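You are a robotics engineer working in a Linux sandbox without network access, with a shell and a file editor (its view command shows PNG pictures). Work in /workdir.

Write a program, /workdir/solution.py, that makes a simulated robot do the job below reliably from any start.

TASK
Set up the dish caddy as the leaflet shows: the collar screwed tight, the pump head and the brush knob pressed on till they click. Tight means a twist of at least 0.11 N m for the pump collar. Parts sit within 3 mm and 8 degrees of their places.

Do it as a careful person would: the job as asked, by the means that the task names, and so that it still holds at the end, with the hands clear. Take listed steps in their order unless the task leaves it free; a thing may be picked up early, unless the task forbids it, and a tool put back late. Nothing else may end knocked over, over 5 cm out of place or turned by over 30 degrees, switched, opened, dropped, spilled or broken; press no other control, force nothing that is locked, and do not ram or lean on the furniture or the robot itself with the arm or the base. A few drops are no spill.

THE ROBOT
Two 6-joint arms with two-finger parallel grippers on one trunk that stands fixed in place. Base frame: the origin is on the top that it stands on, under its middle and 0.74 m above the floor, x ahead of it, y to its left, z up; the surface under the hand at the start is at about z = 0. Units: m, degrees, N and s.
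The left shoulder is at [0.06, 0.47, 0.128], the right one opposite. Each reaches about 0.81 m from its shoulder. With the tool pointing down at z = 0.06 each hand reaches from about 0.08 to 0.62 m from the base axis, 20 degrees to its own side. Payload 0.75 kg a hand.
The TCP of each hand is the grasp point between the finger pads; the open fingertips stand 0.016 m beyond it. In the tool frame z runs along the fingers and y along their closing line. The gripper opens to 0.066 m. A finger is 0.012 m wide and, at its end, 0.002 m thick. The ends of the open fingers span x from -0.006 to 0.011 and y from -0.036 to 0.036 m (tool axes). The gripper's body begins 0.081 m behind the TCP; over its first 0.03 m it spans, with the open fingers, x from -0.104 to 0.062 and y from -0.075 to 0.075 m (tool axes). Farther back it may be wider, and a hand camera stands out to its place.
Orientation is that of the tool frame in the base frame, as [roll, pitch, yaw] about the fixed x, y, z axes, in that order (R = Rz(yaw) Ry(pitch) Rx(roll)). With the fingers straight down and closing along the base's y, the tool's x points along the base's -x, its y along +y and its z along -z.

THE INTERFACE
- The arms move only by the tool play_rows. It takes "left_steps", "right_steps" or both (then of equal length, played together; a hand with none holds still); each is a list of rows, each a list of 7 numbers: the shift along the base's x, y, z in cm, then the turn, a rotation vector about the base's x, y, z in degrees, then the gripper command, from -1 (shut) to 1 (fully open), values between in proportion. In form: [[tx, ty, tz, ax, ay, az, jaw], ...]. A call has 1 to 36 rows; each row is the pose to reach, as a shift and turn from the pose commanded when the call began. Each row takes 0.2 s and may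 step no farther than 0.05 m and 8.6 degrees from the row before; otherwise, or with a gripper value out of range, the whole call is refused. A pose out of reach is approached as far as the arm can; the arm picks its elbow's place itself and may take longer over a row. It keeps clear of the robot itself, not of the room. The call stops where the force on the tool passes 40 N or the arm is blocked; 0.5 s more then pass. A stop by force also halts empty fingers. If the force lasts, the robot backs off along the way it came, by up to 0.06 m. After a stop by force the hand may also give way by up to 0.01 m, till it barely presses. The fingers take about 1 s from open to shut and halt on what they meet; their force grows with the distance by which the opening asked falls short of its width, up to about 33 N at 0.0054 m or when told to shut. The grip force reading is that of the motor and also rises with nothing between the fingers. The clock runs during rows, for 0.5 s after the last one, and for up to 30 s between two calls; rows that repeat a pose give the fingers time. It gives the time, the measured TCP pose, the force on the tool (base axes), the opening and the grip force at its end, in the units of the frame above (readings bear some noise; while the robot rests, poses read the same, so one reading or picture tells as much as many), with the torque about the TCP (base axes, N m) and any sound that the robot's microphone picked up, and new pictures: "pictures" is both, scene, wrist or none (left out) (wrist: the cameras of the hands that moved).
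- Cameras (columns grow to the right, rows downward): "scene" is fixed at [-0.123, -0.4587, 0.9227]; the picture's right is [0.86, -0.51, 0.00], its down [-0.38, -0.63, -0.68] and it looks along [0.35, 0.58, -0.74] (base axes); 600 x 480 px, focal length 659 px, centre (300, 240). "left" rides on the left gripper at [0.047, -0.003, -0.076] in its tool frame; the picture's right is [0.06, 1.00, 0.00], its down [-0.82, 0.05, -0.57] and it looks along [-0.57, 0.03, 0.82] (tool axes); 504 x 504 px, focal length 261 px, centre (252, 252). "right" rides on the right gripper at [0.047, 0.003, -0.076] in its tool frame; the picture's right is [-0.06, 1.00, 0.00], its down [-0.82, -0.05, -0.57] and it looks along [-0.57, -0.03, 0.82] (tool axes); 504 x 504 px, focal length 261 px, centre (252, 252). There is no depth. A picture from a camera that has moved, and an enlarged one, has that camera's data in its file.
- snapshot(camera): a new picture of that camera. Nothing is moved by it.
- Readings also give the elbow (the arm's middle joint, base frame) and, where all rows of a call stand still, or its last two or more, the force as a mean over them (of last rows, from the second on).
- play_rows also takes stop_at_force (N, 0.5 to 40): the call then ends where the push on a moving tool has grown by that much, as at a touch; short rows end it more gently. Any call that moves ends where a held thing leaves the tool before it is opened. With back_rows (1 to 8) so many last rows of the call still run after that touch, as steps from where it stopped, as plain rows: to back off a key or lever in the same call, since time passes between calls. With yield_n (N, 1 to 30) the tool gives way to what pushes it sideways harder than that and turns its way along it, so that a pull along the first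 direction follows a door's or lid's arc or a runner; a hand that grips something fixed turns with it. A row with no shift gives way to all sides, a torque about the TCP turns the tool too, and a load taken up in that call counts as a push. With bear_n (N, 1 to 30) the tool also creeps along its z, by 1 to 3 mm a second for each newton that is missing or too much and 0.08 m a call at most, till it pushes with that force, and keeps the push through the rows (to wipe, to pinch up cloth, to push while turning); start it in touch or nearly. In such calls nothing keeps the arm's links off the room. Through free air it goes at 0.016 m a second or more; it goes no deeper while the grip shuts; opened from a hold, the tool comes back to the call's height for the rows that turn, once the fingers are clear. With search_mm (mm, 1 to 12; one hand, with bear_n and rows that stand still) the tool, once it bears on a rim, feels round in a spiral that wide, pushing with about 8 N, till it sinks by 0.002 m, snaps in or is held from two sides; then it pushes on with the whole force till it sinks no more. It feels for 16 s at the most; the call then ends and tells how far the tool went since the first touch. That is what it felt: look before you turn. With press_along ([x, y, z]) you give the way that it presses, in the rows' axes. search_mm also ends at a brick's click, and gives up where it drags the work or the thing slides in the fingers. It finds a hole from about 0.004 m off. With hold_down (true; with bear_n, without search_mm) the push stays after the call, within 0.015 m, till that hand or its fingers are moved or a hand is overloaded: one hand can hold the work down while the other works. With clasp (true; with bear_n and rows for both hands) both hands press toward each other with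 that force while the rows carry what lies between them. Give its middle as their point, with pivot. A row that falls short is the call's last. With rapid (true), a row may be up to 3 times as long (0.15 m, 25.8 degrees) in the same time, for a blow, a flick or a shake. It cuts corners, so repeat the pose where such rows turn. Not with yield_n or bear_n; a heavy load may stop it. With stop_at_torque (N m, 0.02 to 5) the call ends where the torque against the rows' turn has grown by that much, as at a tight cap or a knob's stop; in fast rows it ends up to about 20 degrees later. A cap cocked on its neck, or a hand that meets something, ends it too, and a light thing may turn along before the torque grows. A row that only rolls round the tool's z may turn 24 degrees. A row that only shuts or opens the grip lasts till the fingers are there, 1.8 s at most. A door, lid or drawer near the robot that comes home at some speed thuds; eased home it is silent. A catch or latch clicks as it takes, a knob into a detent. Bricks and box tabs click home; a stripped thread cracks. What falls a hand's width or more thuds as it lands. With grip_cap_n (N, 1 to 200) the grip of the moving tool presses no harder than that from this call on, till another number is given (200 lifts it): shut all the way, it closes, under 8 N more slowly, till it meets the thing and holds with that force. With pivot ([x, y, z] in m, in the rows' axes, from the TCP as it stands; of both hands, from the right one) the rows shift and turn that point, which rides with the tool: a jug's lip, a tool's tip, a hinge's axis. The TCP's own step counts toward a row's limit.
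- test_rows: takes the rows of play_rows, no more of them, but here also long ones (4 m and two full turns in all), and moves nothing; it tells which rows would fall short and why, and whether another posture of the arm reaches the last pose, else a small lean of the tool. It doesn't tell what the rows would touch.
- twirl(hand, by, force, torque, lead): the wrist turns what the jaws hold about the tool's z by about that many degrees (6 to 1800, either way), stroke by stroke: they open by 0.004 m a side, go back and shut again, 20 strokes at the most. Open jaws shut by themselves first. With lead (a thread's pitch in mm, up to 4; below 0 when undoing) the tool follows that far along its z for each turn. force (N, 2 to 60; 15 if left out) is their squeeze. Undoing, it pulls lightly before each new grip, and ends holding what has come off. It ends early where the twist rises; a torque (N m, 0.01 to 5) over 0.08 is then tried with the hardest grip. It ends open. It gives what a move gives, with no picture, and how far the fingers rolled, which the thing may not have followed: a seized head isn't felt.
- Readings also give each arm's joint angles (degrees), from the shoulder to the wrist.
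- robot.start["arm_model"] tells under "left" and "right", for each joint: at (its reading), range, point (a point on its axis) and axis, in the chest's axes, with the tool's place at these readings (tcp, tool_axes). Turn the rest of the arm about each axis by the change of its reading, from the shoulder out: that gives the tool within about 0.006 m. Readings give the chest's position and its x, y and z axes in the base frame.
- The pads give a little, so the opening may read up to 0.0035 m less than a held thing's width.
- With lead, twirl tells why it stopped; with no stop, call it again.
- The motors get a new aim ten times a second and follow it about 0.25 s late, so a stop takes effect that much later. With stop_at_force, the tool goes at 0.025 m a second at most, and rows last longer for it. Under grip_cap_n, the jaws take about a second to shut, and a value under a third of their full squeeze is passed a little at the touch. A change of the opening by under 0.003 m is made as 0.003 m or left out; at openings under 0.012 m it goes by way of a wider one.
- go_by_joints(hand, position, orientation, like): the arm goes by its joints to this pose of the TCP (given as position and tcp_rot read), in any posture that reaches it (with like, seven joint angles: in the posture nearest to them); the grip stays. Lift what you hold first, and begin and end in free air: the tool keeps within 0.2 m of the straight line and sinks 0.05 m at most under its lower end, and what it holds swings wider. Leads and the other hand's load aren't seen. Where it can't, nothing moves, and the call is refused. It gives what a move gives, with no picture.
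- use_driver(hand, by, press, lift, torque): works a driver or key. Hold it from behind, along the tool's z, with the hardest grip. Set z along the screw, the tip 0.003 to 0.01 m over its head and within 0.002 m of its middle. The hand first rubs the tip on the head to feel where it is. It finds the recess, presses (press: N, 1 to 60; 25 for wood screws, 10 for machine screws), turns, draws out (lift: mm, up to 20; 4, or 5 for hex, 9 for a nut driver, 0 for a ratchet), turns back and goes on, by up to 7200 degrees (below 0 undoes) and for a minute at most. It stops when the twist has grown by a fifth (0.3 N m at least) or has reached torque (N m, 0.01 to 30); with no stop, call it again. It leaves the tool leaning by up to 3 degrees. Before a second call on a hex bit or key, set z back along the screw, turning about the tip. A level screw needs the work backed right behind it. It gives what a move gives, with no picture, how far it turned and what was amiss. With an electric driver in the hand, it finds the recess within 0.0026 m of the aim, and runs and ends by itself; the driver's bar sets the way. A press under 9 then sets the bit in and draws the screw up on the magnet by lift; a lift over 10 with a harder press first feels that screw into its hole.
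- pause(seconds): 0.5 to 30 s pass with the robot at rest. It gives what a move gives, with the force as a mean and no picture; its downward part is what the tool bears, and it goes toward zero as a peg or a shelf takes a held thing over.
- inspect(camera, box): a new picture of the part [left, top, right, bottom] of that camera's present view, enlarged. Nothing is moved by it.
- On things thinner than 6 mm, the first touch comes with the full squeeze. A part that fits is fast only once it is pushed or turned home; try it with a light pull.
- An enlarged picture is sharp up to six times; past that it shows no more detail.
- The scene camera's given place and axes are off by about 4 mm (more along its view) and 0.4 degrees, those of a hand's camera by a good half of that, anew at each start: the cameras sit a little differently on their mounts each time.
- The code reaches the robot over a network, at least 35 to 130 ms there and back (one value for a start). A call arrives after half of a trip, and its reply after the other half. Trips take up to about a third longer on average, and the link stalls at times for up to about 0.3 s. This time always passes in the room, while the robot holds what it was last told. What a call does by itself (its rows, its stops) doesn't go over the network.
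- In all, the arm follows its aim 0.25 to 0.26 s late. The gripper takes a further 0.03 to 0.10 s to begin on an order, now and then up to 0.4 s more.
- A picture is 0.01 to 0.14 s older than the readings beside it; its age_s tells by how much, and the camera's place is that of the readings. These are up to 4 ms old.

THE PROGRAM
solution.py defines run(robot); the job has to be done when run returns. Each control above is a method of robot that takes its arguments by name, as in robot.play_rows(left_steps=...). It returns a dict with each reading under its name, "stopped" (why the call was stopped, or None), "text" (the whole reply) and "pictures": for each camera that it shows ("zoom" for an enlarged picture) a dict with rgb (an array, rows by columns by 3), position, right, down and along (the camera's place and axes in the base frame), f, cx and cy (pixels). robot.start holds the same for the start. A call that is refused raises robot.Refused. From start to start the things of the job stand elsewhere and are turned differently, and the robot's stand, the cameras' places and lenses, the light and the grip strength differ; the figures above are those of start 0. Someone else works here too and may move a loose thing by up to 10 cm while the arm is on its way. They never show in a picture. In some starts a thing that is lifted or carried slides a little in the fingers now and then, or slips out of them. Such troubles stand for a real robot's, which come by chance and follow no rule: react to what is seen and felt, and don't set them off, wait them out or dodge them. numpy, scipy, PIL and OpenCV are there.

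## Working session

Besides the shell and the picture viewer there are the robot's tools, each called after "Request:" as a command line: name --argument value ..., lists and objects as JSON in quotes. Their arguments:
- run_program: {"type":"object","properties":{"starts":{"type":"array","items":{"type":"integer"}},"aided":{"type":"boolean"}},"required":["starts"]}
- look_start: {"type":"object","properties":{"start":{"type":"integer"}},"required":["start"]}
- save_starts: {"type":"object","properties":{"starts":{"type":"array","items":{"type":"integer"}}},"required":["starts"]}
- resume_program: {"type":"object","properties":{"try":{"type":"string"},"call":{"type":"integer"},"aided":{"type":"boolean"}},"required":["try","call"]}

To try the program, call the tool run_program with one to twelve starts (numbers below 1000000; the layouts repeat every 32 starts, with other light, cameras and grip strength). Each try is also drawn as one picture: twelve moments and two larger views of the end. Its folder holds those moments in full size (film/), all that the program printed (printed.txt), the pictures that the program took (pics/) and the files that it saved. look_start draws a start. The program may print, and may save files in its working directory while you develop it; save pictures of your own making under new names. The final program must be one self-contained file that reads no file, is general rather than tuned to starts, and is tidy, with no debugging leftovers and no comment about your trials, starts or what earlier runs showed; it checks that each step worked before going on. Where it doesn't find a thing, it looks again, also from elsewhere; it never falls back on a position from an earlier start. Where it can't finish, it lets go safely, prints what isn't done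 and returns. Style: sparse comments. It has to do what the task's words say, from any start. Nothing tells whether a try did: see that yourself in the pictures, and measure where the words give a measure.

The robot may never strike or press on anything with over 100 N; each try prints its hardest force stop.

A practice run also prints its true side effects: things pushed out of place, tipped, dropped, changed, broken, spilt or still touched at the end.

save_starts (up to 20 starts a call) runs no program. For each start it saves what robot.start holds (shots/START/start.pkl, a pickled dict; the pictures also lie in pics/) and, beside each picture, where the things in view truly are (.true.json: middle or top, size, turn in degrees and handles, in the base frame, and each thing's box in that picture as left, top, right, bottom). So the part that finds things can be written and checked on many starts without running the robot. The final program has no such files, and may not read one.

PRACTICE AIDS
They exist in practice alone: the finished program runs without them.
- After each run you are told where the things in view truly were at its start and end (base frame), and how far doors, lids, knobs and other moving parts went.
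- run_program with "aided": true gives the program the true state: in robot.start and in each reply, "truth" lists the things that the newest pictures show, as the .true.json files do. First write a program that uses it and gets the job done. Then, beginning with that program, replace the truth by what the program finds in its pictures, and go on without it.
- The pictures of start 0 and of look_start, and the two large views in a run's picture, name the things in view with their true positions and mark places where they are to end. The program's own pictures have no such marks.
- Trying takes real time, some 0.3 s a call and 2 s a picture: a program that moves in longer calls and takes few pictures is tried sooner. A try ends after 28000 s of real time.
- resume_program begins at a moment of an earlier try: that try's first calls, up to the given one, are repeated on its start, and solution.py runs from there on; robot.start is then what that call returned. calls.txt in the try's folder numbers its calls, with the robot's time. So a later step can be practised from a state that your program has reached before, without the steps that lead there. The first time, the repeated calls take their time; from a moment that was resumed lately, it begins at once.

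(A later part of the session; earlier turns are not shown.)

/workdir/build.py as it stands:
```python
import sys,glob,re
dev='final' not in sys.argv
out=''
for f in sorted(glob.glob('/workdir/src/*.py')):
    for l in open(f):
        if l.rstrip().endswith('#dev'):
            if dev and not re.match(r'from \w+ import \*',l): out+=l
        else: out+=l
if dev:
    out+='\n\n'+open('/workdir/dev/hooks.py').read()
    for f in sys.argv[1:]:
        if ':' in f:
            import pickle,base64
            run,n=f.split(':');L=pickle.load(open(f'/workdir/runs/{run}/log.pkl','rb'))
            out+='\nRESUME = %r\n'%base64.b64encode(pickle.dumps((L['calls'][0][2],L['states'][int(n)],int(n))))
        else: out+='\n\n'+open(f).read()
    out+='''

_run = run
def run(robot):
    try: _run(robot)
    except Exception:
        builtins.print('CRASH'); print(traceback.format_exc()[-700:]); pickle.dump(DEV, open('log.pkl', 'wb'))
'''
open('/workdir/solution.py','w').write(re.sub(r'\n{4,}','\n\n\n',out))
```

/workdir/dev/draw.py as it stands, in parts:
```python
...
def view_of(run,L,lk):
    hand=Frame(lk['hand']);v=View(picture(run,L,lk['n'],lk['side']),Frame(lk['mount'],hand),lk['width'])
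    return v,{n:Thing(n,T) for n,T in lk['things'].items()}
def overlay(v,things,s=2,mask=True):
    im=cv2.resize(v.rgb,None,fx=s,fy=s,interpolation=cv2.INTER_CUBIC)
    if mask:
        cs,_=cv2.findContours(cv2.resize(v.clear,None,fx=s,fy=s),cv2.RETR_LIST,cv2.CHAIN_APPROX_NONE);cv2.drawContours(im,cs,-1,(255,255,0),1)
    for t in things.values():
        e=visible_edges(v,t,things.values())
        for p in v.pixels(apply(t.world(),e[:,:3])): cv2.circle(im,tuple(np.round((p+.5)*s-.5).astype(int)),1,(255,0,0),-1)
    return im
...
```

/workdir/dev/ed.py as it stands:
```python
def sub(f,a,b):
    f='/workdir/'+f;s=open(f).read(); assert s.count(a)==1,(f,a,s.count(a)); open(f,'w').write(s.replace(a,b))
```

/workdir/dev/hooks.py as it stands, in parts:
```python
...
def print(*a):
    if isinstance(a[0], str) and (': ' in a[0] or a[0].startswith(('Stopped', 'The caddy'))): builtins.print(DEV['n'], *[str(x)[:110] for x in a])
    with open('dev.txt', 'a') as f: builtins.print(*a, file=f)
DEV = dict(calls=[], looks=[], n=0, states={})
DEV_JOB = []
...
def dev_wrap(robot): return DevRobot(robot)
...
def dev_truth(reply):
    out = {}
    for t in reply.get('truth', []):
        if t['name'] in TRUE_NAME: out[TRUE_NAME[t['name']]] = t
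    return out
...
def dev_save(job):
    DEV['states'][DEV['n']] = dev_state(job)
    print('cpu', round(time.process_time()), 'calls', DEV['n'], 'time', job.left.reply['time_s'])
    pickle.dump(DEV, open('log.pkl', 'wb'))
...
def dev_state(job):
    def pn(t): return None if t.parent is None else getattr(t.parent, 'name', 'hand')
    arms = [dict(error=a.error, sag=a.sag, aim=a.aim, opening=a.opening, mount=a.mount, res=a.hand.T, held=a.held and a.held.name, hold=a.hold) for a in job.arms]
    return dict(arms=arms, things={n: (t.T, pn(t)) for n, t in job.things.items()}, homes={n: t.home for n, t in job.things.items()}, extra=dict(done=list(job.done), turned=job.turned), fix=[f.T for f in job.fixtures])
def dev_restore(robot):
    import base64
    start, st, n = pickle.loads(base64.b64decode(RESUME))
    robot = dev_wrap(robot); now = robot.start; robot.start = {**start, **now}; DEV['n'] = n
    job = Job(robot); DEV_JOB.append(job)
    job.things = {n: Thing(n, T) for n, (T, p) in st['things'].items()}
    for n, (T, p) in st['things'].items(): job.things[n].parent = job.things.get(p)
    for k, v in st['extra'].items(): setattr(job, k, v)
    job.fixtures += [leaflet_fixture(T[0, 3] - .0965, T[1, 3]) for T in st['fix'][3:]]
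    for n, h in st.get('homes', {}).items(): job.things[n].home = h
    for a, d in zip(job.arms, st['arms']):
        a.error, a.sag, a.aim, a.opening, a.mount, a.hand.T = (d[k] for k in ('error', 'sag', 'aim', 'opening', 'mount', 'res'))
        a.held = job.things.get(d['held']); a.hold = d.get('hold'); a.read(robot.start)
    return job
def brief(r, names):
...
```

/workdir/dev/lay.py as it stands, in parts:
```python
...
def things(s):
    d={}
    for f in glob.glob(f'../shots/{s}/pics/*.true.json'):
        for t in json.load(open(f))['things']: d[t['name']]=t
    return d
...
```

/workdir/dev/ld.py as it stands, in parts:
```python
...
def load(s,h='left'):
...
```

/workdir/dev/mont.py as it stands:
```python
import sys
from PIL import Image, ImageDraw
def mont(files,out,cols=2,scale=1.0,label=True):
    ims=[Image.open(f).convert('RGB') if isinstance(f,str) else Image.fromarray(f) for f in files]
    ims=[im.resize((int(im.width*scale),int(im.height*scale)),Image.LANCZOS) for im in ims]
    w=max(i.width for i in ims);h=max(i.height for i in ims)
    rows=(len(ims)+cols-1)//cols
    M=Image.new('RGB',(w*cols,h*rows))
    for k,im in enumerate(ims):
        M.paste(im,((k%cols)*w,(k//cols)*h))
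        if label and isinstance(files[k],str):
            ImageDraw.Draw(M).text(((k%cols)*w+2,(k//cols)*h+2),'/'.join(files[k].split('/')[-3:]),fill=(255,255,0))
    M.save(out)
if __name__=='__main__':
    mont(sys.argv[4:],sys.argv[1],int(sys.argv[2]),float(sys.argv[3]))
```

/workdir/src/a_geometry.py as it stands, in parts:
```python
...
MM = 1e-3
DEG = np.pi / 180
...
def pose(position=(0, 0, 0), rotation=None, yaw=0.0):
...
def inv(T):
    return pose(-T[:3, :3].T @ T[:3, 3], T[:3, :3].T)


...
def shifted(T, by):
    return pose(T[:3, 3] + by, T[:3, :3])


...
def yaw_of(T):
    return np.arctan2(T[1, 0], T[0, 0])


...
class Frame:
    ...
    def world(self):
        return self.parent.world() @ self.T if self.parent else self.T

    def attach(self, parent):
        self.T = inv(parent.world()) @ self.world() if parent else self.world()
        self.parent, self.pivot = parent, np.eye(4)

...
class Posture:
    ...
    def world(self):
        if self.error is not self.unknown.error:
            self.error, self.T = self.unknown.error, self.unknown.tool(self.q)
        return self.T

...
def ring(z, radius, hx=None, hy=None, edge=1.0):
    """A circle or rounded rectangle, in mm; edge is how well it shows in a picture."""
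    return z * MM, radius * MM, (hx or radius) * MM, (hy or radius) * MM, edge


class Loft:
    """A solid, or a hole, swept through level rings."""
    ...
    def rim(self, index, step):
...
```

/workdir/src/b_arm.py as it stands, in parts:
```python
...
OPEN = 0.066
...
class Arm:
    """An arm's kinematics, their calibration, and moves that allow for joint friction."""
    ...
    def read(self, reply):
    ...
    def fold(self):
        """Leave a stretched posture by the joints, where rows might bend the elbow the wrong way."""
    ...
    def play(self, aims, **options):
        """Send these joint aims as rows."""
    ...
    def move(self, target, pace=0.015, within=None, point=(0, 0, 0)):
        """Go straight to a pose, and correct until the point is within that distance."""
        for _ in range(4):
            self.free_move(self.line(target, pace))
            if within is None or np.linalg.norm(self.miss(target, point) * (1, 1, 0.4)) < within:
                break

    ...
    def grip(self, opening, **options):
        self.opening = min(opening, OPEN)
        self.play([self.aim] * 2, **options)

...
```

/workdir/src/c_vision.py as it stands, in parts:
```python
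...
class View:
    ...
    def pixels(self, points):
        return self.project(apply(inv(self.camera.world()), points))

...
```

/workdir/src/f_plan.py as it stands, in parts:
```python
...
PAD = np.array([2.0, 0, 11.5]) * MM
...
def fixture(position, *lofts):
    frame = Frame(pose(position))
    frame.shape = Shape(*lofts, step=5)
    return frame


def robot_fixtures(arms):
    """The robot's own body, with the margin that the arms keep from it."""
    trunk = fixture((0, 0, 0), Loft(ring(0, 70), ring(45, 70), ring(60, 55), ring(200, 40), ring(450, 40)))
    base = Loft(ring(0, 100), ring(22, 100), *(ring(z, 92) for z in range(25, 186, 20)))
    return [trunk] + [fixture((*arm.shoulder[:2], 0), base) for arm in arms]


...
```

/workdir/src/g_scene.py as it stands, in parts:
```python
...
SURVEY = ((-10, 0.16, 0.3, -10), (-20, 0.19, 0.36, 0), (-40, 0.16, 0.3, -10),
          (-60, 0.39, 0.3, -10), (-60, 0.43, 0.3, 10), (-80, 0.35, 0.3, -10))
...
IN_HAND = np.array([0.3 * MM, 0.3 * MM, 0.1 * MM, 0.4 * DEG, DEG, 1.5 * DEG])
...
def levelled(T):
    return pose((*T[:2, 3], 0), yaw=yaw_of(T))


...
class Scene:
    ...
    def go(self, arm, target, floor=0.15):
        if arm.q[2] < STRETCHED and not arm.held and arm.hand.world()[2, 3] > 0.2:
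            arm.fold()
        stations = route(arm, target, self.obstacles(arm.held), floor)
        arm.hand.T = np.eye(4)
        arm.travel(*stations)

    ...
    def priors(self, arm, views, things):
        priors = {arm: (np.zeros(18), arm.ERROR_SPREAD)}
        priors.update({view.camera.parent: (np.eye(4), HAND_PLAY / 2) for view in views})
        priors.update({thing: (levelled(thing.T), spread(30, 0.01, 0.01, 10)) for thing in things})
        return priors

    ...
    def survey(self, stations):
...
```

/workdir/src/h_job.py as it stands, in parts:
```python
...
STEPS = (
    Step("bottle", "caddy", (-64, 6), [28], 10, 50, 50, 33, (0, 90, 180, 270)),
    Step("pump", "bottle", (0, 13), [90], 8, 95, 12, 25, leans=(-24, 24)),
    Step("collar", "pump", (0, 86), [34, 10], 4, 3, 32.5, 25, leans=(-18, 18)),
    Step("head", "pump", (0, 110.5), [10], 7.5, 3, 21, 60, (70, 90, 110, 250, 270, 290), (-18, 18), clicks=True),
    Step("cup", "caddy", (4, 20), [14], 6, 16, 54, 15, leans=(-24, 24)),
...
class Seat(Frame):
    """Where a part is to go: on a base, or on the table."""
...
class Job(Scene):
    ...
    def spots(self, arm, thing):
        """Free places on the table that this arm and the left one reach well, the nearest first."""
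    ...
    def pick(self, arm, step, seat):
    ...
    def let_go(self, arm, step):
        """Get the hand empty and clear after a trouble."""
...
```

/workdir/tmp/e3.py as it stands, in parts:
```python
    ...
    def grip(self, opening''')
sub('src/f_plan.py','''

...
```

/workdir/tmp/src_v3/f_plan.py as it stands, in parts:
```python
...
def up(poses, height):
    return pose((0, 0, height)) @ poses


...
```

Request:
run_program --starts '[0]'

```text
start 0: the program ran to its end; ended at 1 s after 18 calls; force stops 0; side effects: none; picture: runs/021_start0/film.png
truly, at the start (base frame, m): stoneware caddy middle [0.341, 0.173, 0.017], turned -99.0 degrees; amber soap bottle middle [0.367, 0.381, 0.052], turned -152.0 degrees; soap pump middle [0.241, 0.318, 0.068], turned -87.0 degrees; drip cup middle [0.45, 0.041, 0.013], turned -90.0 degrees; pot brush middle [0.19, 0.078, 0.023], turned 93.0 degrees; sponge basket middle [0.204, -0.063, 0.023], turned -106.0 degrees; dry orange sponge middle [0.359, 0.012, 0.036], turned -25.0 degrees; pump collar middle [0.449, 0.34, 0.008], turned -163.0 degrees; pump head middle [0.229, 0.159, 0.009], turned -87.0 degrees; brush knob middle [0.462, -0.088, 0.014], turned 104.0 degrees; burr ring middle [0.405, -0.415, 0.012], turned -90.0 degrees; shaft bridge middle [0.325, -0.42, 0.008], turned -90.0 degrees; mill case middle [0.365, -0.29, 0.037], turned -90.0 degrees; wooden pump holder middle [0.241, 0.318, 0.023], turned -87.0 degrees; coffee mill leaflet middle [0.614, -0.29, 0.133], turned -90.0 degrees; grounds drawer middle [0.245, -0.292, 0.018], turned 0.0 degrees
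truly, at the end (base frame, m): stoneware caddy middle [0.341, 0.173, 0.017], turned -99.0 degrees; amber soap bottle middle [0.367, 0.381, 0.052], turned -152.0 degrees; soap pump middle [0.241, 0.318, 0.068], turned -87.0 degrees; drip cup middle [0.45, 0.041, 0.013], turned -90.0 degrees; pot brush middle [0.19, 0.078, 0.023], turned 93.0 degrees; sponge basket middle [0.204, -0.063, 0.023], turned -106.0 degrees; dry orange sponge middle [0.359, 0.012, 0.036], turned -25.0 degrees; pump collar middle [0.449, 0.34, 0.008], turned -163.0 degrees; pump head middle [0.229, 0.159, 0.009], turned -87.0 degrees; brush knob middle [0.462, -0.088, 0.014], turned 104.0 degrees; burr ring middle [0.405, -0.415, 0.012], turned -90.0 degrees; shaft bridge middle [0.325, -0.42, 0.008], turned -90.0 degrees; mill case middle [0.365, -0.29, 0.037], turned -90.0 degrees; wooden pump holder middle [0.241, 0.318, 0.023], turned -87.0 degrees; coffee mill leaflet middle [0.614, -0.29, 0.133], turned -90.0 degrees; grounds drawer middle [0.245, -0.292, 0.018], turned 0.0 degrees
l 0.25 0 0 r 62 gap -1 z 130 | l 0.25 0 30 r 116 gap -23 z 240 | l 0.25 0 -30 None | l 0.25 90 0 joint 6 at its end ( | l 0.25 90 30 joint 6 at its end ( | l 0.25 90 -30 joint 6 at its end ( | l 0.25 180 0 r 103 gap -10 z 155 | l 0.25 180 30 None | l 0.25 180 -30 r 173 gap 7 z 115 | l 0.7 0 0 r 67 gap 4 z 130 | l 0.7 0 30 r 121 gap -19 z 240 | l 0.7 0 -30 None | l 0.7 90 0 joint 6 at its end ( | l 0.7 90 30 joint 6 at its end ( | l 0.7 90 -30 joint 6 at its end ( | l 0.7 180 0 r 108 gap -5 z 150 | l 0.7 180 30 None | l 0.7 180 -30 r 173 gap 7 z 115 |
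```

```bash
cd /workdir/dev; python3 - <<'E'
from draw import *
import glob
ims=[]
for run in ('019_start113','019_start116'):
    L=pickle.load(open(f'../runs/{run}/log.pkl','rb'))
    best=sorted(L['looks'],key=lambda l:np.hypot(*l['hand'][:2,3]))[0]
    v,th=view_of(run,L,best);im=overlay(v,{},1,False)
    a=Arm(type('R',(),dict(start=L['calls'][0][2])),'left')
    for z in range(0,200,20):
        for p in v.pixels(Loft(ring(z,52 if z<45 else 20)).rim(0,.006)[:,:3]): cv2.circle(im,tuple(np.round(p).astype(int).clip(-999,999).tolist()),1,(255,0,0),-1)
    ims.append(im)
im=np.array(Image.open('../shots/20/pics/000_scene.png').convert('RGB'))[280:480,0:300]
ims.append(cv2.resize(im,(504,336)))
ims[-1]=np.vstack([ims[-1],np.zeros((168,504,3),np.uint8)])
mont(ims,'../tmp/m.png',3,1)
E
```

```text
(no output)
```

View /workdir/tmp/m.png

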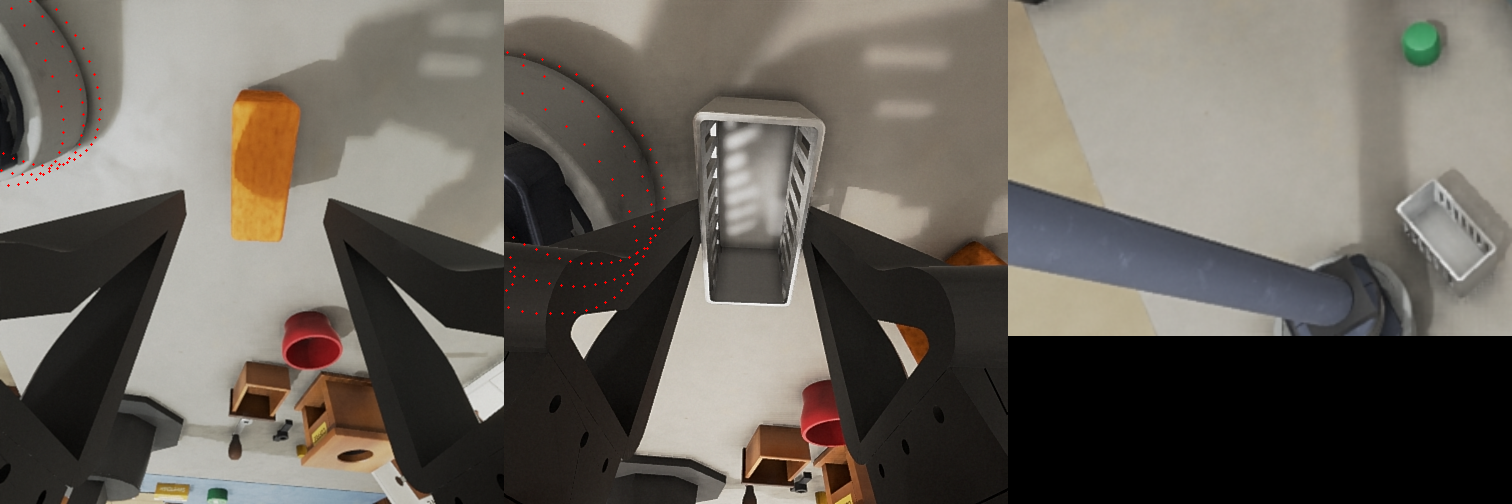

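```bash
cd /workdir; python3 - <<'E'
import sys;sys.path.insert(0,'/workdir/dev')
from ed import sub
sub('src/f_plan.py','''    trunk = fixture((0, 0, 0), Loft(ring(0, 70), ring(45, 70), ring(60, 55), ring(200, 40), ring(450, 40)))
''','''    trunk = fixture((0, 0, 0), Loft(ring(0, 62), ring(55, 62), ring(75, 35)),
                    Loft(ring(60, 100), ring(115, 97), ring(160, 80), ring(250, 65), ring(400, 40), at=(-90, 0)))
''')
sub('dev/hooks.py',"extra=dict(done=list(job.done), turned=job.turned)","extra=dict(done=list(job.done), turned=job.turned, mishaps=list(job.mishaps))")
sub('dev/hooks.py',"a.held = job.things.get(d['held']); a.hold = d.get('hold'); a.read(robot.start)","a.held = job.things.get(d['held']); a.hold = d.get('hold'); a.read(robot.start)\n        if a.held: a.held.grip(a.held.T, PAD)")
E
cat > dev/x.py <<'E'
def run(robot):
    robot = dev_wrap(robot); job = Job(robot); DEV_JOB.append(job)
    job.survey(SURVEY); arm = job.left
    rng = np.random.default_rng(int(abs(robot.start['left_position'][0]) * 1e4))
    for step in STEPS:
        thing = job.things[step.name]
        for k in range(3):
            try:
                p = thing.world()[:3, 3]
                if np.hypot(*(p - arm.shoulder)[:2]) > 0.55: break
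                job.pick(arm, step, Seat(levelled(thing.world())))
                spot = job.spots(arm, thing); spot = spot[rng.integers(len(spot))]
                h = rng.uniform(0.02, 0.12)
                T = pose(spot + (0, 0, h), yaw=yaw_of(thing.world())) @ inv(thing.T)
                d = rng.uniform(0, 6.3); d = np.array([np.cos(d), np.sin(d), 0]) * 0.03
                job.go(arm, shifted(T, -d), 0.03)
                arm.opening = arm.width + 0.003
                try: arm.move(shifted(T, d), pace=0.012)
                except Trouble: pass
                arm.held = None; thing.attach(None); arm.opening = OPEN
                job.go(arm, up(T, 0.08), 0.2); arm.play([arm.aim] * 5, pictures='both')
                t = dev_truth(arm.reply).get(step.name)
                if t is None: builtins.print(step.name, round(h / MM), 'gone', end=' | '); del job.things[step.name]; break
                builtins.print(step.name, 'h', round(h / MM), 'd', round(np.hypot(*(np.array(t['centre']) - spot)[:2]) / MM), 'z', round(t['centre'][2] / MM), 't', t['tilt'], 'c', DEV['n'], end=' | ')
                thing.T = pose((*t['centre'][:2], 0), yaw=t['yaw'] * DEG)
                if t['tilt'] > 5 or step.name == 'pump': break
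            except Trouble as e:
                builtins.print(step.name, e, end=' | '); job.let_go(arm, step); break
    dev_save(job)
E
python3 build.py dev/x.py && python3 -c "import solution" && cd dev && python3 study.py 20 13 17 7 12
```

```text
20 bot 0.3/0 pum 0.1/0 col 1.4/-18 hea 1.1/12 cup 1.7/-6 bru 1.8/-12 kno 0.5/-12 bas inf/-36[infNone] spo 0.4/12  3
13 bot 0.7/-6 pum 0.3/6 col 0.4/0 hea 1.0/-6 cup 2.0/-6 bru 1.8/-12 kno 4.7/0[3.5L] bas 1.2/6 spo 0.5/6  13
17 bot 0.6/0 pum 0.3/0 col 0.5/0 hea 0.4/0 cup 2.1/-12 bru 1.5/-6 kno 0.5/-12 bas inf/-36[3.2R] spo inf/-12[2.4R]  5
7 bot 0.9/18 pum 0.3/6 col 0.7/0 hea 1.5/-18 cup 2.1/-6 bru 1.6/12 kno 0.7/6 bas 4.3/-12[3.3R] spo 0.5/6  4
12 bot 0.2/0 pum 0.2/0 col 0.5/0 hea 1.2/-6 cup 1.9/-6 bru 1.4/-6 kno 1.8/18 bas 0.8/0 spo inf/-12[2.4R]  4
```

Request:
run_program --starts '[103,1,2,9]' --aided true

```text
start 103: the program ran to its end; ended at 470 s after 222 calls; force stops 0; side effects: none; picture: runs/022_start103/film.png
truly, at the start (base frame, m): stoneware caddy middle [0.384, 0.202, 0.017], turned 160.0 degrees; amber soap bottle middle [0.445, 0.36, 0.052], turned -91.0 degrees; soap pump middle [0.296, 0.37, 0.068], turned -100.0 degrees; drip cup middle [0.181, 0.243, 0.013], turned -102.0 degrees; pot brush middle [0.342, 0.05, 0.023], turned -149.0 degrees; sponge basket middle [0.371, -0.057, 0.023], turned -99.0 degrees; dry orange sponge middle [0.114, 0.144, 0.036], turned 101.0 degrees; pump collar middle [0.211, 0.363, 0.008], turned 90.0 degrees; pump head middle [0.137, 0.34, 0.009], turned -87.0 degrees; brush knob middle [0.413, 0.07, 0.014], turned 149.0 degrees; bean hopper middle [0.265, -0.115, 0.017], turned -90.0 degrees; knurled grind nut middle [0.35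, -0.12, 0.005], turned -90.0 degrees; burr shaft middle [0.415, -0.13, 0.052], turned -90.0 degrees; mill case middle [0.365, -0.24, 0.037], turned -90.0 degrees; grounds drawer middle [0.245, -0.242, 0.018], turned 0.0 degrees; wooden pump holder middle [0.296, 0.37, 0.023], turned -100.0 degrees
truly, at the end (base frame, m): stoneware caddy middle [0.384, 0.202, 0.017], turned 160.0 degrees; amber soap bottle middle [0.406, 0.401, 0.025], turned 87.0 degrees; soap pump middle [0.346, 0.295, 0.009], turned -104.0 degrees; drip cup middle [0.221, 0.262, 0.013], turned -104.0 degrees; pot brush middle [0.342, -0.008, 0.022], turned 124.0 degrees; sponge basket middle [0.371, -0.057, 0.023], turned -99.0 degrees; dry orange sponge middle [0.197, 0.177, 0.014], turned -65.0 degrees; pump head middle [0.2, 0.022, 0.009], turned 73.0 degrees; brush knob middle [0.273, 0.146, 0.014], turned -29.0 degrees; mill crank middle [0.255, -0.377, 0.019], turned -90.0 degrees; bean hopper middle [0.265, -0.115, 0.017], turned -90.0 degrees; shaft bridge middle [0.325, -0.37, 0.008], turned -90.0 degrees; burr ring middle [0.405, -0.365, 0.012], turned -90.0 degrees; wooden pump holder middle [0.296, 0.37, 0.023], turned -100.0 degrees; mill case middle [0.365, -0.24, 0.037], turned -90.0 degrees; knurled grind nut middle [0.35, -0.12, 0.005], turned -90.0 degrees
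bottle h 101 d 117 z 25 t 90 c 39 | pump h 78 d 36 z 9 t 84 c 53 | collar h 60 d 28 z 8 t 0 c 68 | collar h 63 d 26 z 8 t 0 c 83 | collar h 98 d 39 z 17 t 90 c 96 | head h 93 d 29 z 9 t 0 c 110 | head h 48 d 88 z 9 t 180 c 123 | cup h 26 d 29 z 13 t 0 c 138 | cup h 89 d 24 z 13 t 0 c 151 | cup h 104 d 38 z 13 t 0 c 165 | brush h 32 d 28 z 23 t 0 c 178 | brush h 92 d 84 z 22 t 89 c 192 | knob h 91 d 55 z 14 t 180 c 207 | sponge h 53 d 59 z 14 t 90 c 222 |

start 1: the program ran to its end; ended at 440 s after 210 calls; force stops 0; side effects: none; picture: runs/022_start1/film.png
truly, at the start (base frame, m): stoneware caddy middle [0.327, 0.169, 0.017], turned -90.0 degrees; amber soap bottle middle [0.33, 0.488, 0.052], turned 4.0 degrees; soap pump middle [0.394, 0.396, 0.068], turned -64.0 degrees; drip cup middle [0.262, 0.372, 0.013], turned -5.0 degrees; pot brush middle [0.45, 0.125, 0.023], turned 58.0 degrees; sponge basket middle [0.431, -0.003, 0.023], turned -85.0 degrees; dry orange sponge middle [0.323, 0.019, 0.036], turned 58.0 degrees; pump collar middle [0.464, 0.366, 0.008], turned -3.0 degrees; pump head middle [0.233, 0.247, 0.009], turned 89.0 degrees; brush knob middle [0.176, -0.011, 0.014], turned 74.0 degrees; burr ring middle [0.405, -0.365, 0.012], turned -90.0 degrees; shaft bridge middle [0.325, -0.37, 0.008], turned -90.0 degrees; wooden pump holder middle [0.394, 0.396, 0.023], turned -64.0 degrees; mill case middle [0.365, -0.24, 0.037], turned -90.0 degrees; coffee mill leaflet middle [0.614, -0.24, 0.133], turned -90.0 degrees; grounds drawer middle [0.245, -0.242, 0.018], turned 0.0 degrees
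truly, at the end (base frame, m): stoneware caddy middle [0.327, 0.169, 0.017], turned -90.0 degrees; amber soap bottle middle [0.44, 0.32, 0.034], turned 55.0 degrees; soap pump middle [0.359, 0.448, 0.009], turned -25.0 degrees; drip cup middle [0.205, 0.165, 0.013], turned -3.0 degrees; pot brush middle [0.093, 0.079, 0.023], turned 65.0 degrees; sponge basket middle [0.431, -0.003, 0.023], turned -85.0 degrees; dry orange sponge middle [0.185, 0.105, 0.036], turned 59.0 degrees; brush knob middle [0.253, 0.107, 0.017], turned 89.0 degrees; bean hopper middle [0.265, -0.115, 0.017], turned -90.0 degrees; mill crank middle [0.255, -0.377, 0.019], turned -90.0 degrees; shaft bridge middle [0.325, -0.37, 0.008], turned -90.0 degrees; knurled grind nut middle [0.35, -0.12, 0.005], turned -90.0 degrees; burr ring middle [0.405, -0.365, 0.012], turned -90.0 degrees; burr shaft middle [0.415, -0.13, 0.052], turned -90.0 degrees; mill case middle [0.365, -0.24, 0.037], turned -90.0 degrees; grounds drawer middle [0.245, -0.242, 0.018], turned 0.0 degrees
bottle h 85 d 40 z 34 t 79 c 39 | pump h 45 d 24 z 9 t 84 c 53 | collar there is no way to grip it | head h 26 d 83 z 9 t 180 c 69 | cup h 85 d 33 z 13 t 0 c 82 | cup h 35 d 34 z 13 t 0 c 98 | cup h 61 d 25 z 13 t 0 c 113 | brush h 53 d 37 z 23 t 0 c 126 | brush h 21 d 26 z 23 t 0 c 139 | brush h 37 d 34 z 23 t 0 c 154 | knob h 50 d 30 z 17 t 90 c 168 | sponge h 61 d 30 z 36 t 0 c 182 | sponge h 117 d 26 z 36 t 0 c 195 | sponge h 36 d 25 z 36 t 0 c 210 |

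start 2: the program ran to its end; ended at 501 s after 231 calls; force stops 0; side effects: none; picture: runs/022_start2/film.png
truly, at the start (base frame, m): stoneware caddy middle [0.377, 0.212, 0.017], turned -77.0 degrees; amber soap bottle middle [0.256, 0.088, 0.052], turned -86.0 degrees; soap pump middle [0.345, 0.384, 0.068], turned -107.0 degrees; drip cup middle [0.125, 0.257, 0.013], turned -50.0 degrees; pot brush middle [0.321, -0.021, 0.023], turned 126.0 degrees; sponge basket middle [0.177, 0.139, 0.023], turned -29.0 degrees; dry orange sponge middle [0.413, 0.041, 0.036], turned 137.0 degrees; pump collar middle [0.373, 0.499, 0.008], turned -93.0 degrees; pump head middle [0.275, 0.179, 0.009], turned 168.0 degrees; brush knob middle [0.34, 0.067, 0.014], turned 47.0 degrees; bean hopper middle [0.265, -0.115, 0.017], turned -90.0 degrees; knurled grind nut middle [0.35, -0.12, 0.005], turned -90.0 degrees; burr shaft middle [0.415, -0.13, 0.052], turned -90.0 degrees; mill case middle [0.365, -0.24, 0.037], turned -90.0 degrees; grounds drawer middle [0.245, -0.242, 0.018], turned 0.0 degrees; wooden pump holder middle [0.345, 0.384, 0.023], turned -107.0 degrees
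truly, at the end (base frame, m): stoneware caddy middle [0.377, 0.212, 0.017], turned -77.0 degrees; amber soap bottle middle [0.256, 0.324, 0.052], turned -85.0 degrees; soap pump middle [0.378, 0.298, 0.033], turned -63.0 degrees; drip cup middle [0.293, 0.193, 0.013], turned -36.0 degrees; pot brush middle [0.321, -0.021, 0.023], turned 126.0 degrees; sponge basket middle [0.133, 0.069, 0.023], turned -29.0 degrees; dry orange sponge middle [0.413, 0.041, 0.036], turned 137.0 degrees; pump collar middle [0.31, 0.482, 0.008], turned 156.0 degrees; pump head middle [0.175, -0.076, 0.009], turned 57.0 degrees; brush knob middle [0.276, 0.066, 0.014], turned 20.0 degrees; bean hopper middle [0.265, -0.115, 0.017], turned -90.0 degrees; mill crank middle [0.255, -0.377, 0.019], turned -90.0 degrees; shaft bridge middle [0.325, -0.37, 0.008], turned -90.0 degrees; burr ring middle [0.405, -0.365, 0.012], turned -90.0 degrees; knurled grind nut middle [0.35, -0.12, 0.005], turned -90.0 degrees; mill case middle [0.365, -0.24, 0.037], turned -90.0 degrees
bottle h 99 d 39 z 52 t 0 c 36 | bottle h 77 d 31 z 52 t 0 c 50 | bottle h 69 d 29 z 52 t 0 c 64 | pump h 36 d 66 z 33 t 113 c 77 | collar h 62 d 32 z 8 t 0 c 94 | collar h 72 d 30 z 8 t 180 c 109 | head h 45 d 106 z 9 t 90 c 123 | cup h 72 d 34 z 13 t 0 c 137 | cup h 83 d 48 z 13 t 0 c 150 | cup h 93 d 34 z 13 t 0 c 164 | knob h 38 d 28 z 14 t 0 c 177 | knob h 108 d 82 z 14 t 180 c 190 | basket h 56 d 29 z 23 t 0 c 203 | basket h 65 d 27 z 23 t 0 c 218 | basket h 83 d 28 z 23 t 0 c 231 |

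start 9: the program ran to its end; ended at 571 s after 273 calls; force stops 0; side effects: none; picture: runs/022_start9/film.png
truly, at the start (base frame, m): stoneware caddy middle [0.293, 0.155, 0.017], turned -90.0 degrees; amber soap bottle middle [0.375, 0.352, 0.052], turned 108.0 degrees; soap pump middle [0.179, 0.348, 0.068], turned -75.0 degrees; drip cup middle [0.083, 0.149, 0.013], turned 176.0 degrees; pot brush middle [0.388, 0.159, 0.023], turned -132.0 degrees; sponge basket middle [0.178, -0.078, 0.023], turned -97.0 degrees; dry orange sponge middle [0.148, 0.05, 0.036], turned 78.0 degrees; pump collar middle [0.181, 0.137, 0.008], turned -170.0 degrees; pump head middle [0.297, 0.294, 0.009], turned 59.0 degrees; brush knob middle [0.215, -0.017, 0.014], turned -92.0 degrees; burr ring middle [0.355, -0.415, 0.012], turned -90.0 degrees; shaft bridge middle [0.275, -0.42, 0.008], turned -90.0 degrees; mill case middle [0.315, -0.29, 0.037], turned -90.0 degrees; coffee mill leaflet middle [0.564, -0.29, 0.133], turned -90.0 degrees; mill crank middle [0.205, -0.427, 0.019], turned -90.0 degrees; wooden pump holder middle [0.18, 0.348, 0.023], turned -75.0 degrees
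truly, at the end (base frame, m): stoneware caddy middle [0.293, 0.155, 0.017], turned -90.0 degrees; amber soap bottle middle [0.3, 0.425, 0.052], turned 113.0 degrees; soap pump middle [0.205, 0.208, 0.009], turned -123.0 degrees; drip cup middle [0.298, 0.318, 0.013], turned -179.0 degrees; pot brush middle [0.389, 0.199, 0.022], turned -161.0 degrees; sponge basket middle [0.178, -0.078, 0.023], turned -97.0 degrees; dry orange sponge middle [0.08, 0.086, 0.036], turned 81.0 degrees; pump collar middle [0.179, -0.002, 0.008], turned -14.0 degrees; pump head middle [0.395, 0.43, 0.009], turned -40.0 degrees; brush knob middle [0.218, 0.041, 0.014], turned 38.0 degrees; burr ring middle [0.355, -0.415, 0.012], turned -90.0 degrees; shaft bridge middle [0.275, -0.42, 0.008], turned -90.0 degrees; mill crank middle [0.205, -0.427, 0.019], turned -90.0 degrees; mill case middle [0.315, -0.29, 0.037], turned -90.0 degrees; wooden pump holder middle [0.179, 0.348, 0.023], turned -75.0 degrees; coffee mill leaflet middle [0.564, -0.29, 0.133], turned -90.0 degrees
bottle h 52 d 39 z 52 t 0 c 36 | bottle h 56 d 41 z 52 t 0 c 50 | bottle h 50 d 21 z 52 t 0 c 64 | pump h 22 d 41 z 9 t 84 c 78 | collar h 109 d 35 z 8 t 0 c 92 | collar h 58 d 67 z 8 t 180 c 107 | head h 83 d 91 z 9 t 180 c 120 | cup h 100 d 32 z 13 t 0 c 134 | cup h 95 d 63 z 13 t 0 c 150 | cup h 52 d 18 z 13 t 0 c 166 | brush h 26 d 16 z 23 t 0 c 179 | brush h 65 d 53 z 23 t 0 c 195 | brush h 70 d 22 z 22 t 89 c 210 | knob h 90 d 30 z 14 t 180 c 228 | sponge h 30 d 36 z 36 t 0 c 243 | sponge h 92 d 10 z 36 t 0 c 258 | sponge h 108 d 42 z 36 t 0 c 273 |
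```

```bash
cd /workdir
python3 build.py && python3 -c "import solution"; cp -r src tmp/src_v4
```

```text
(no output)
```

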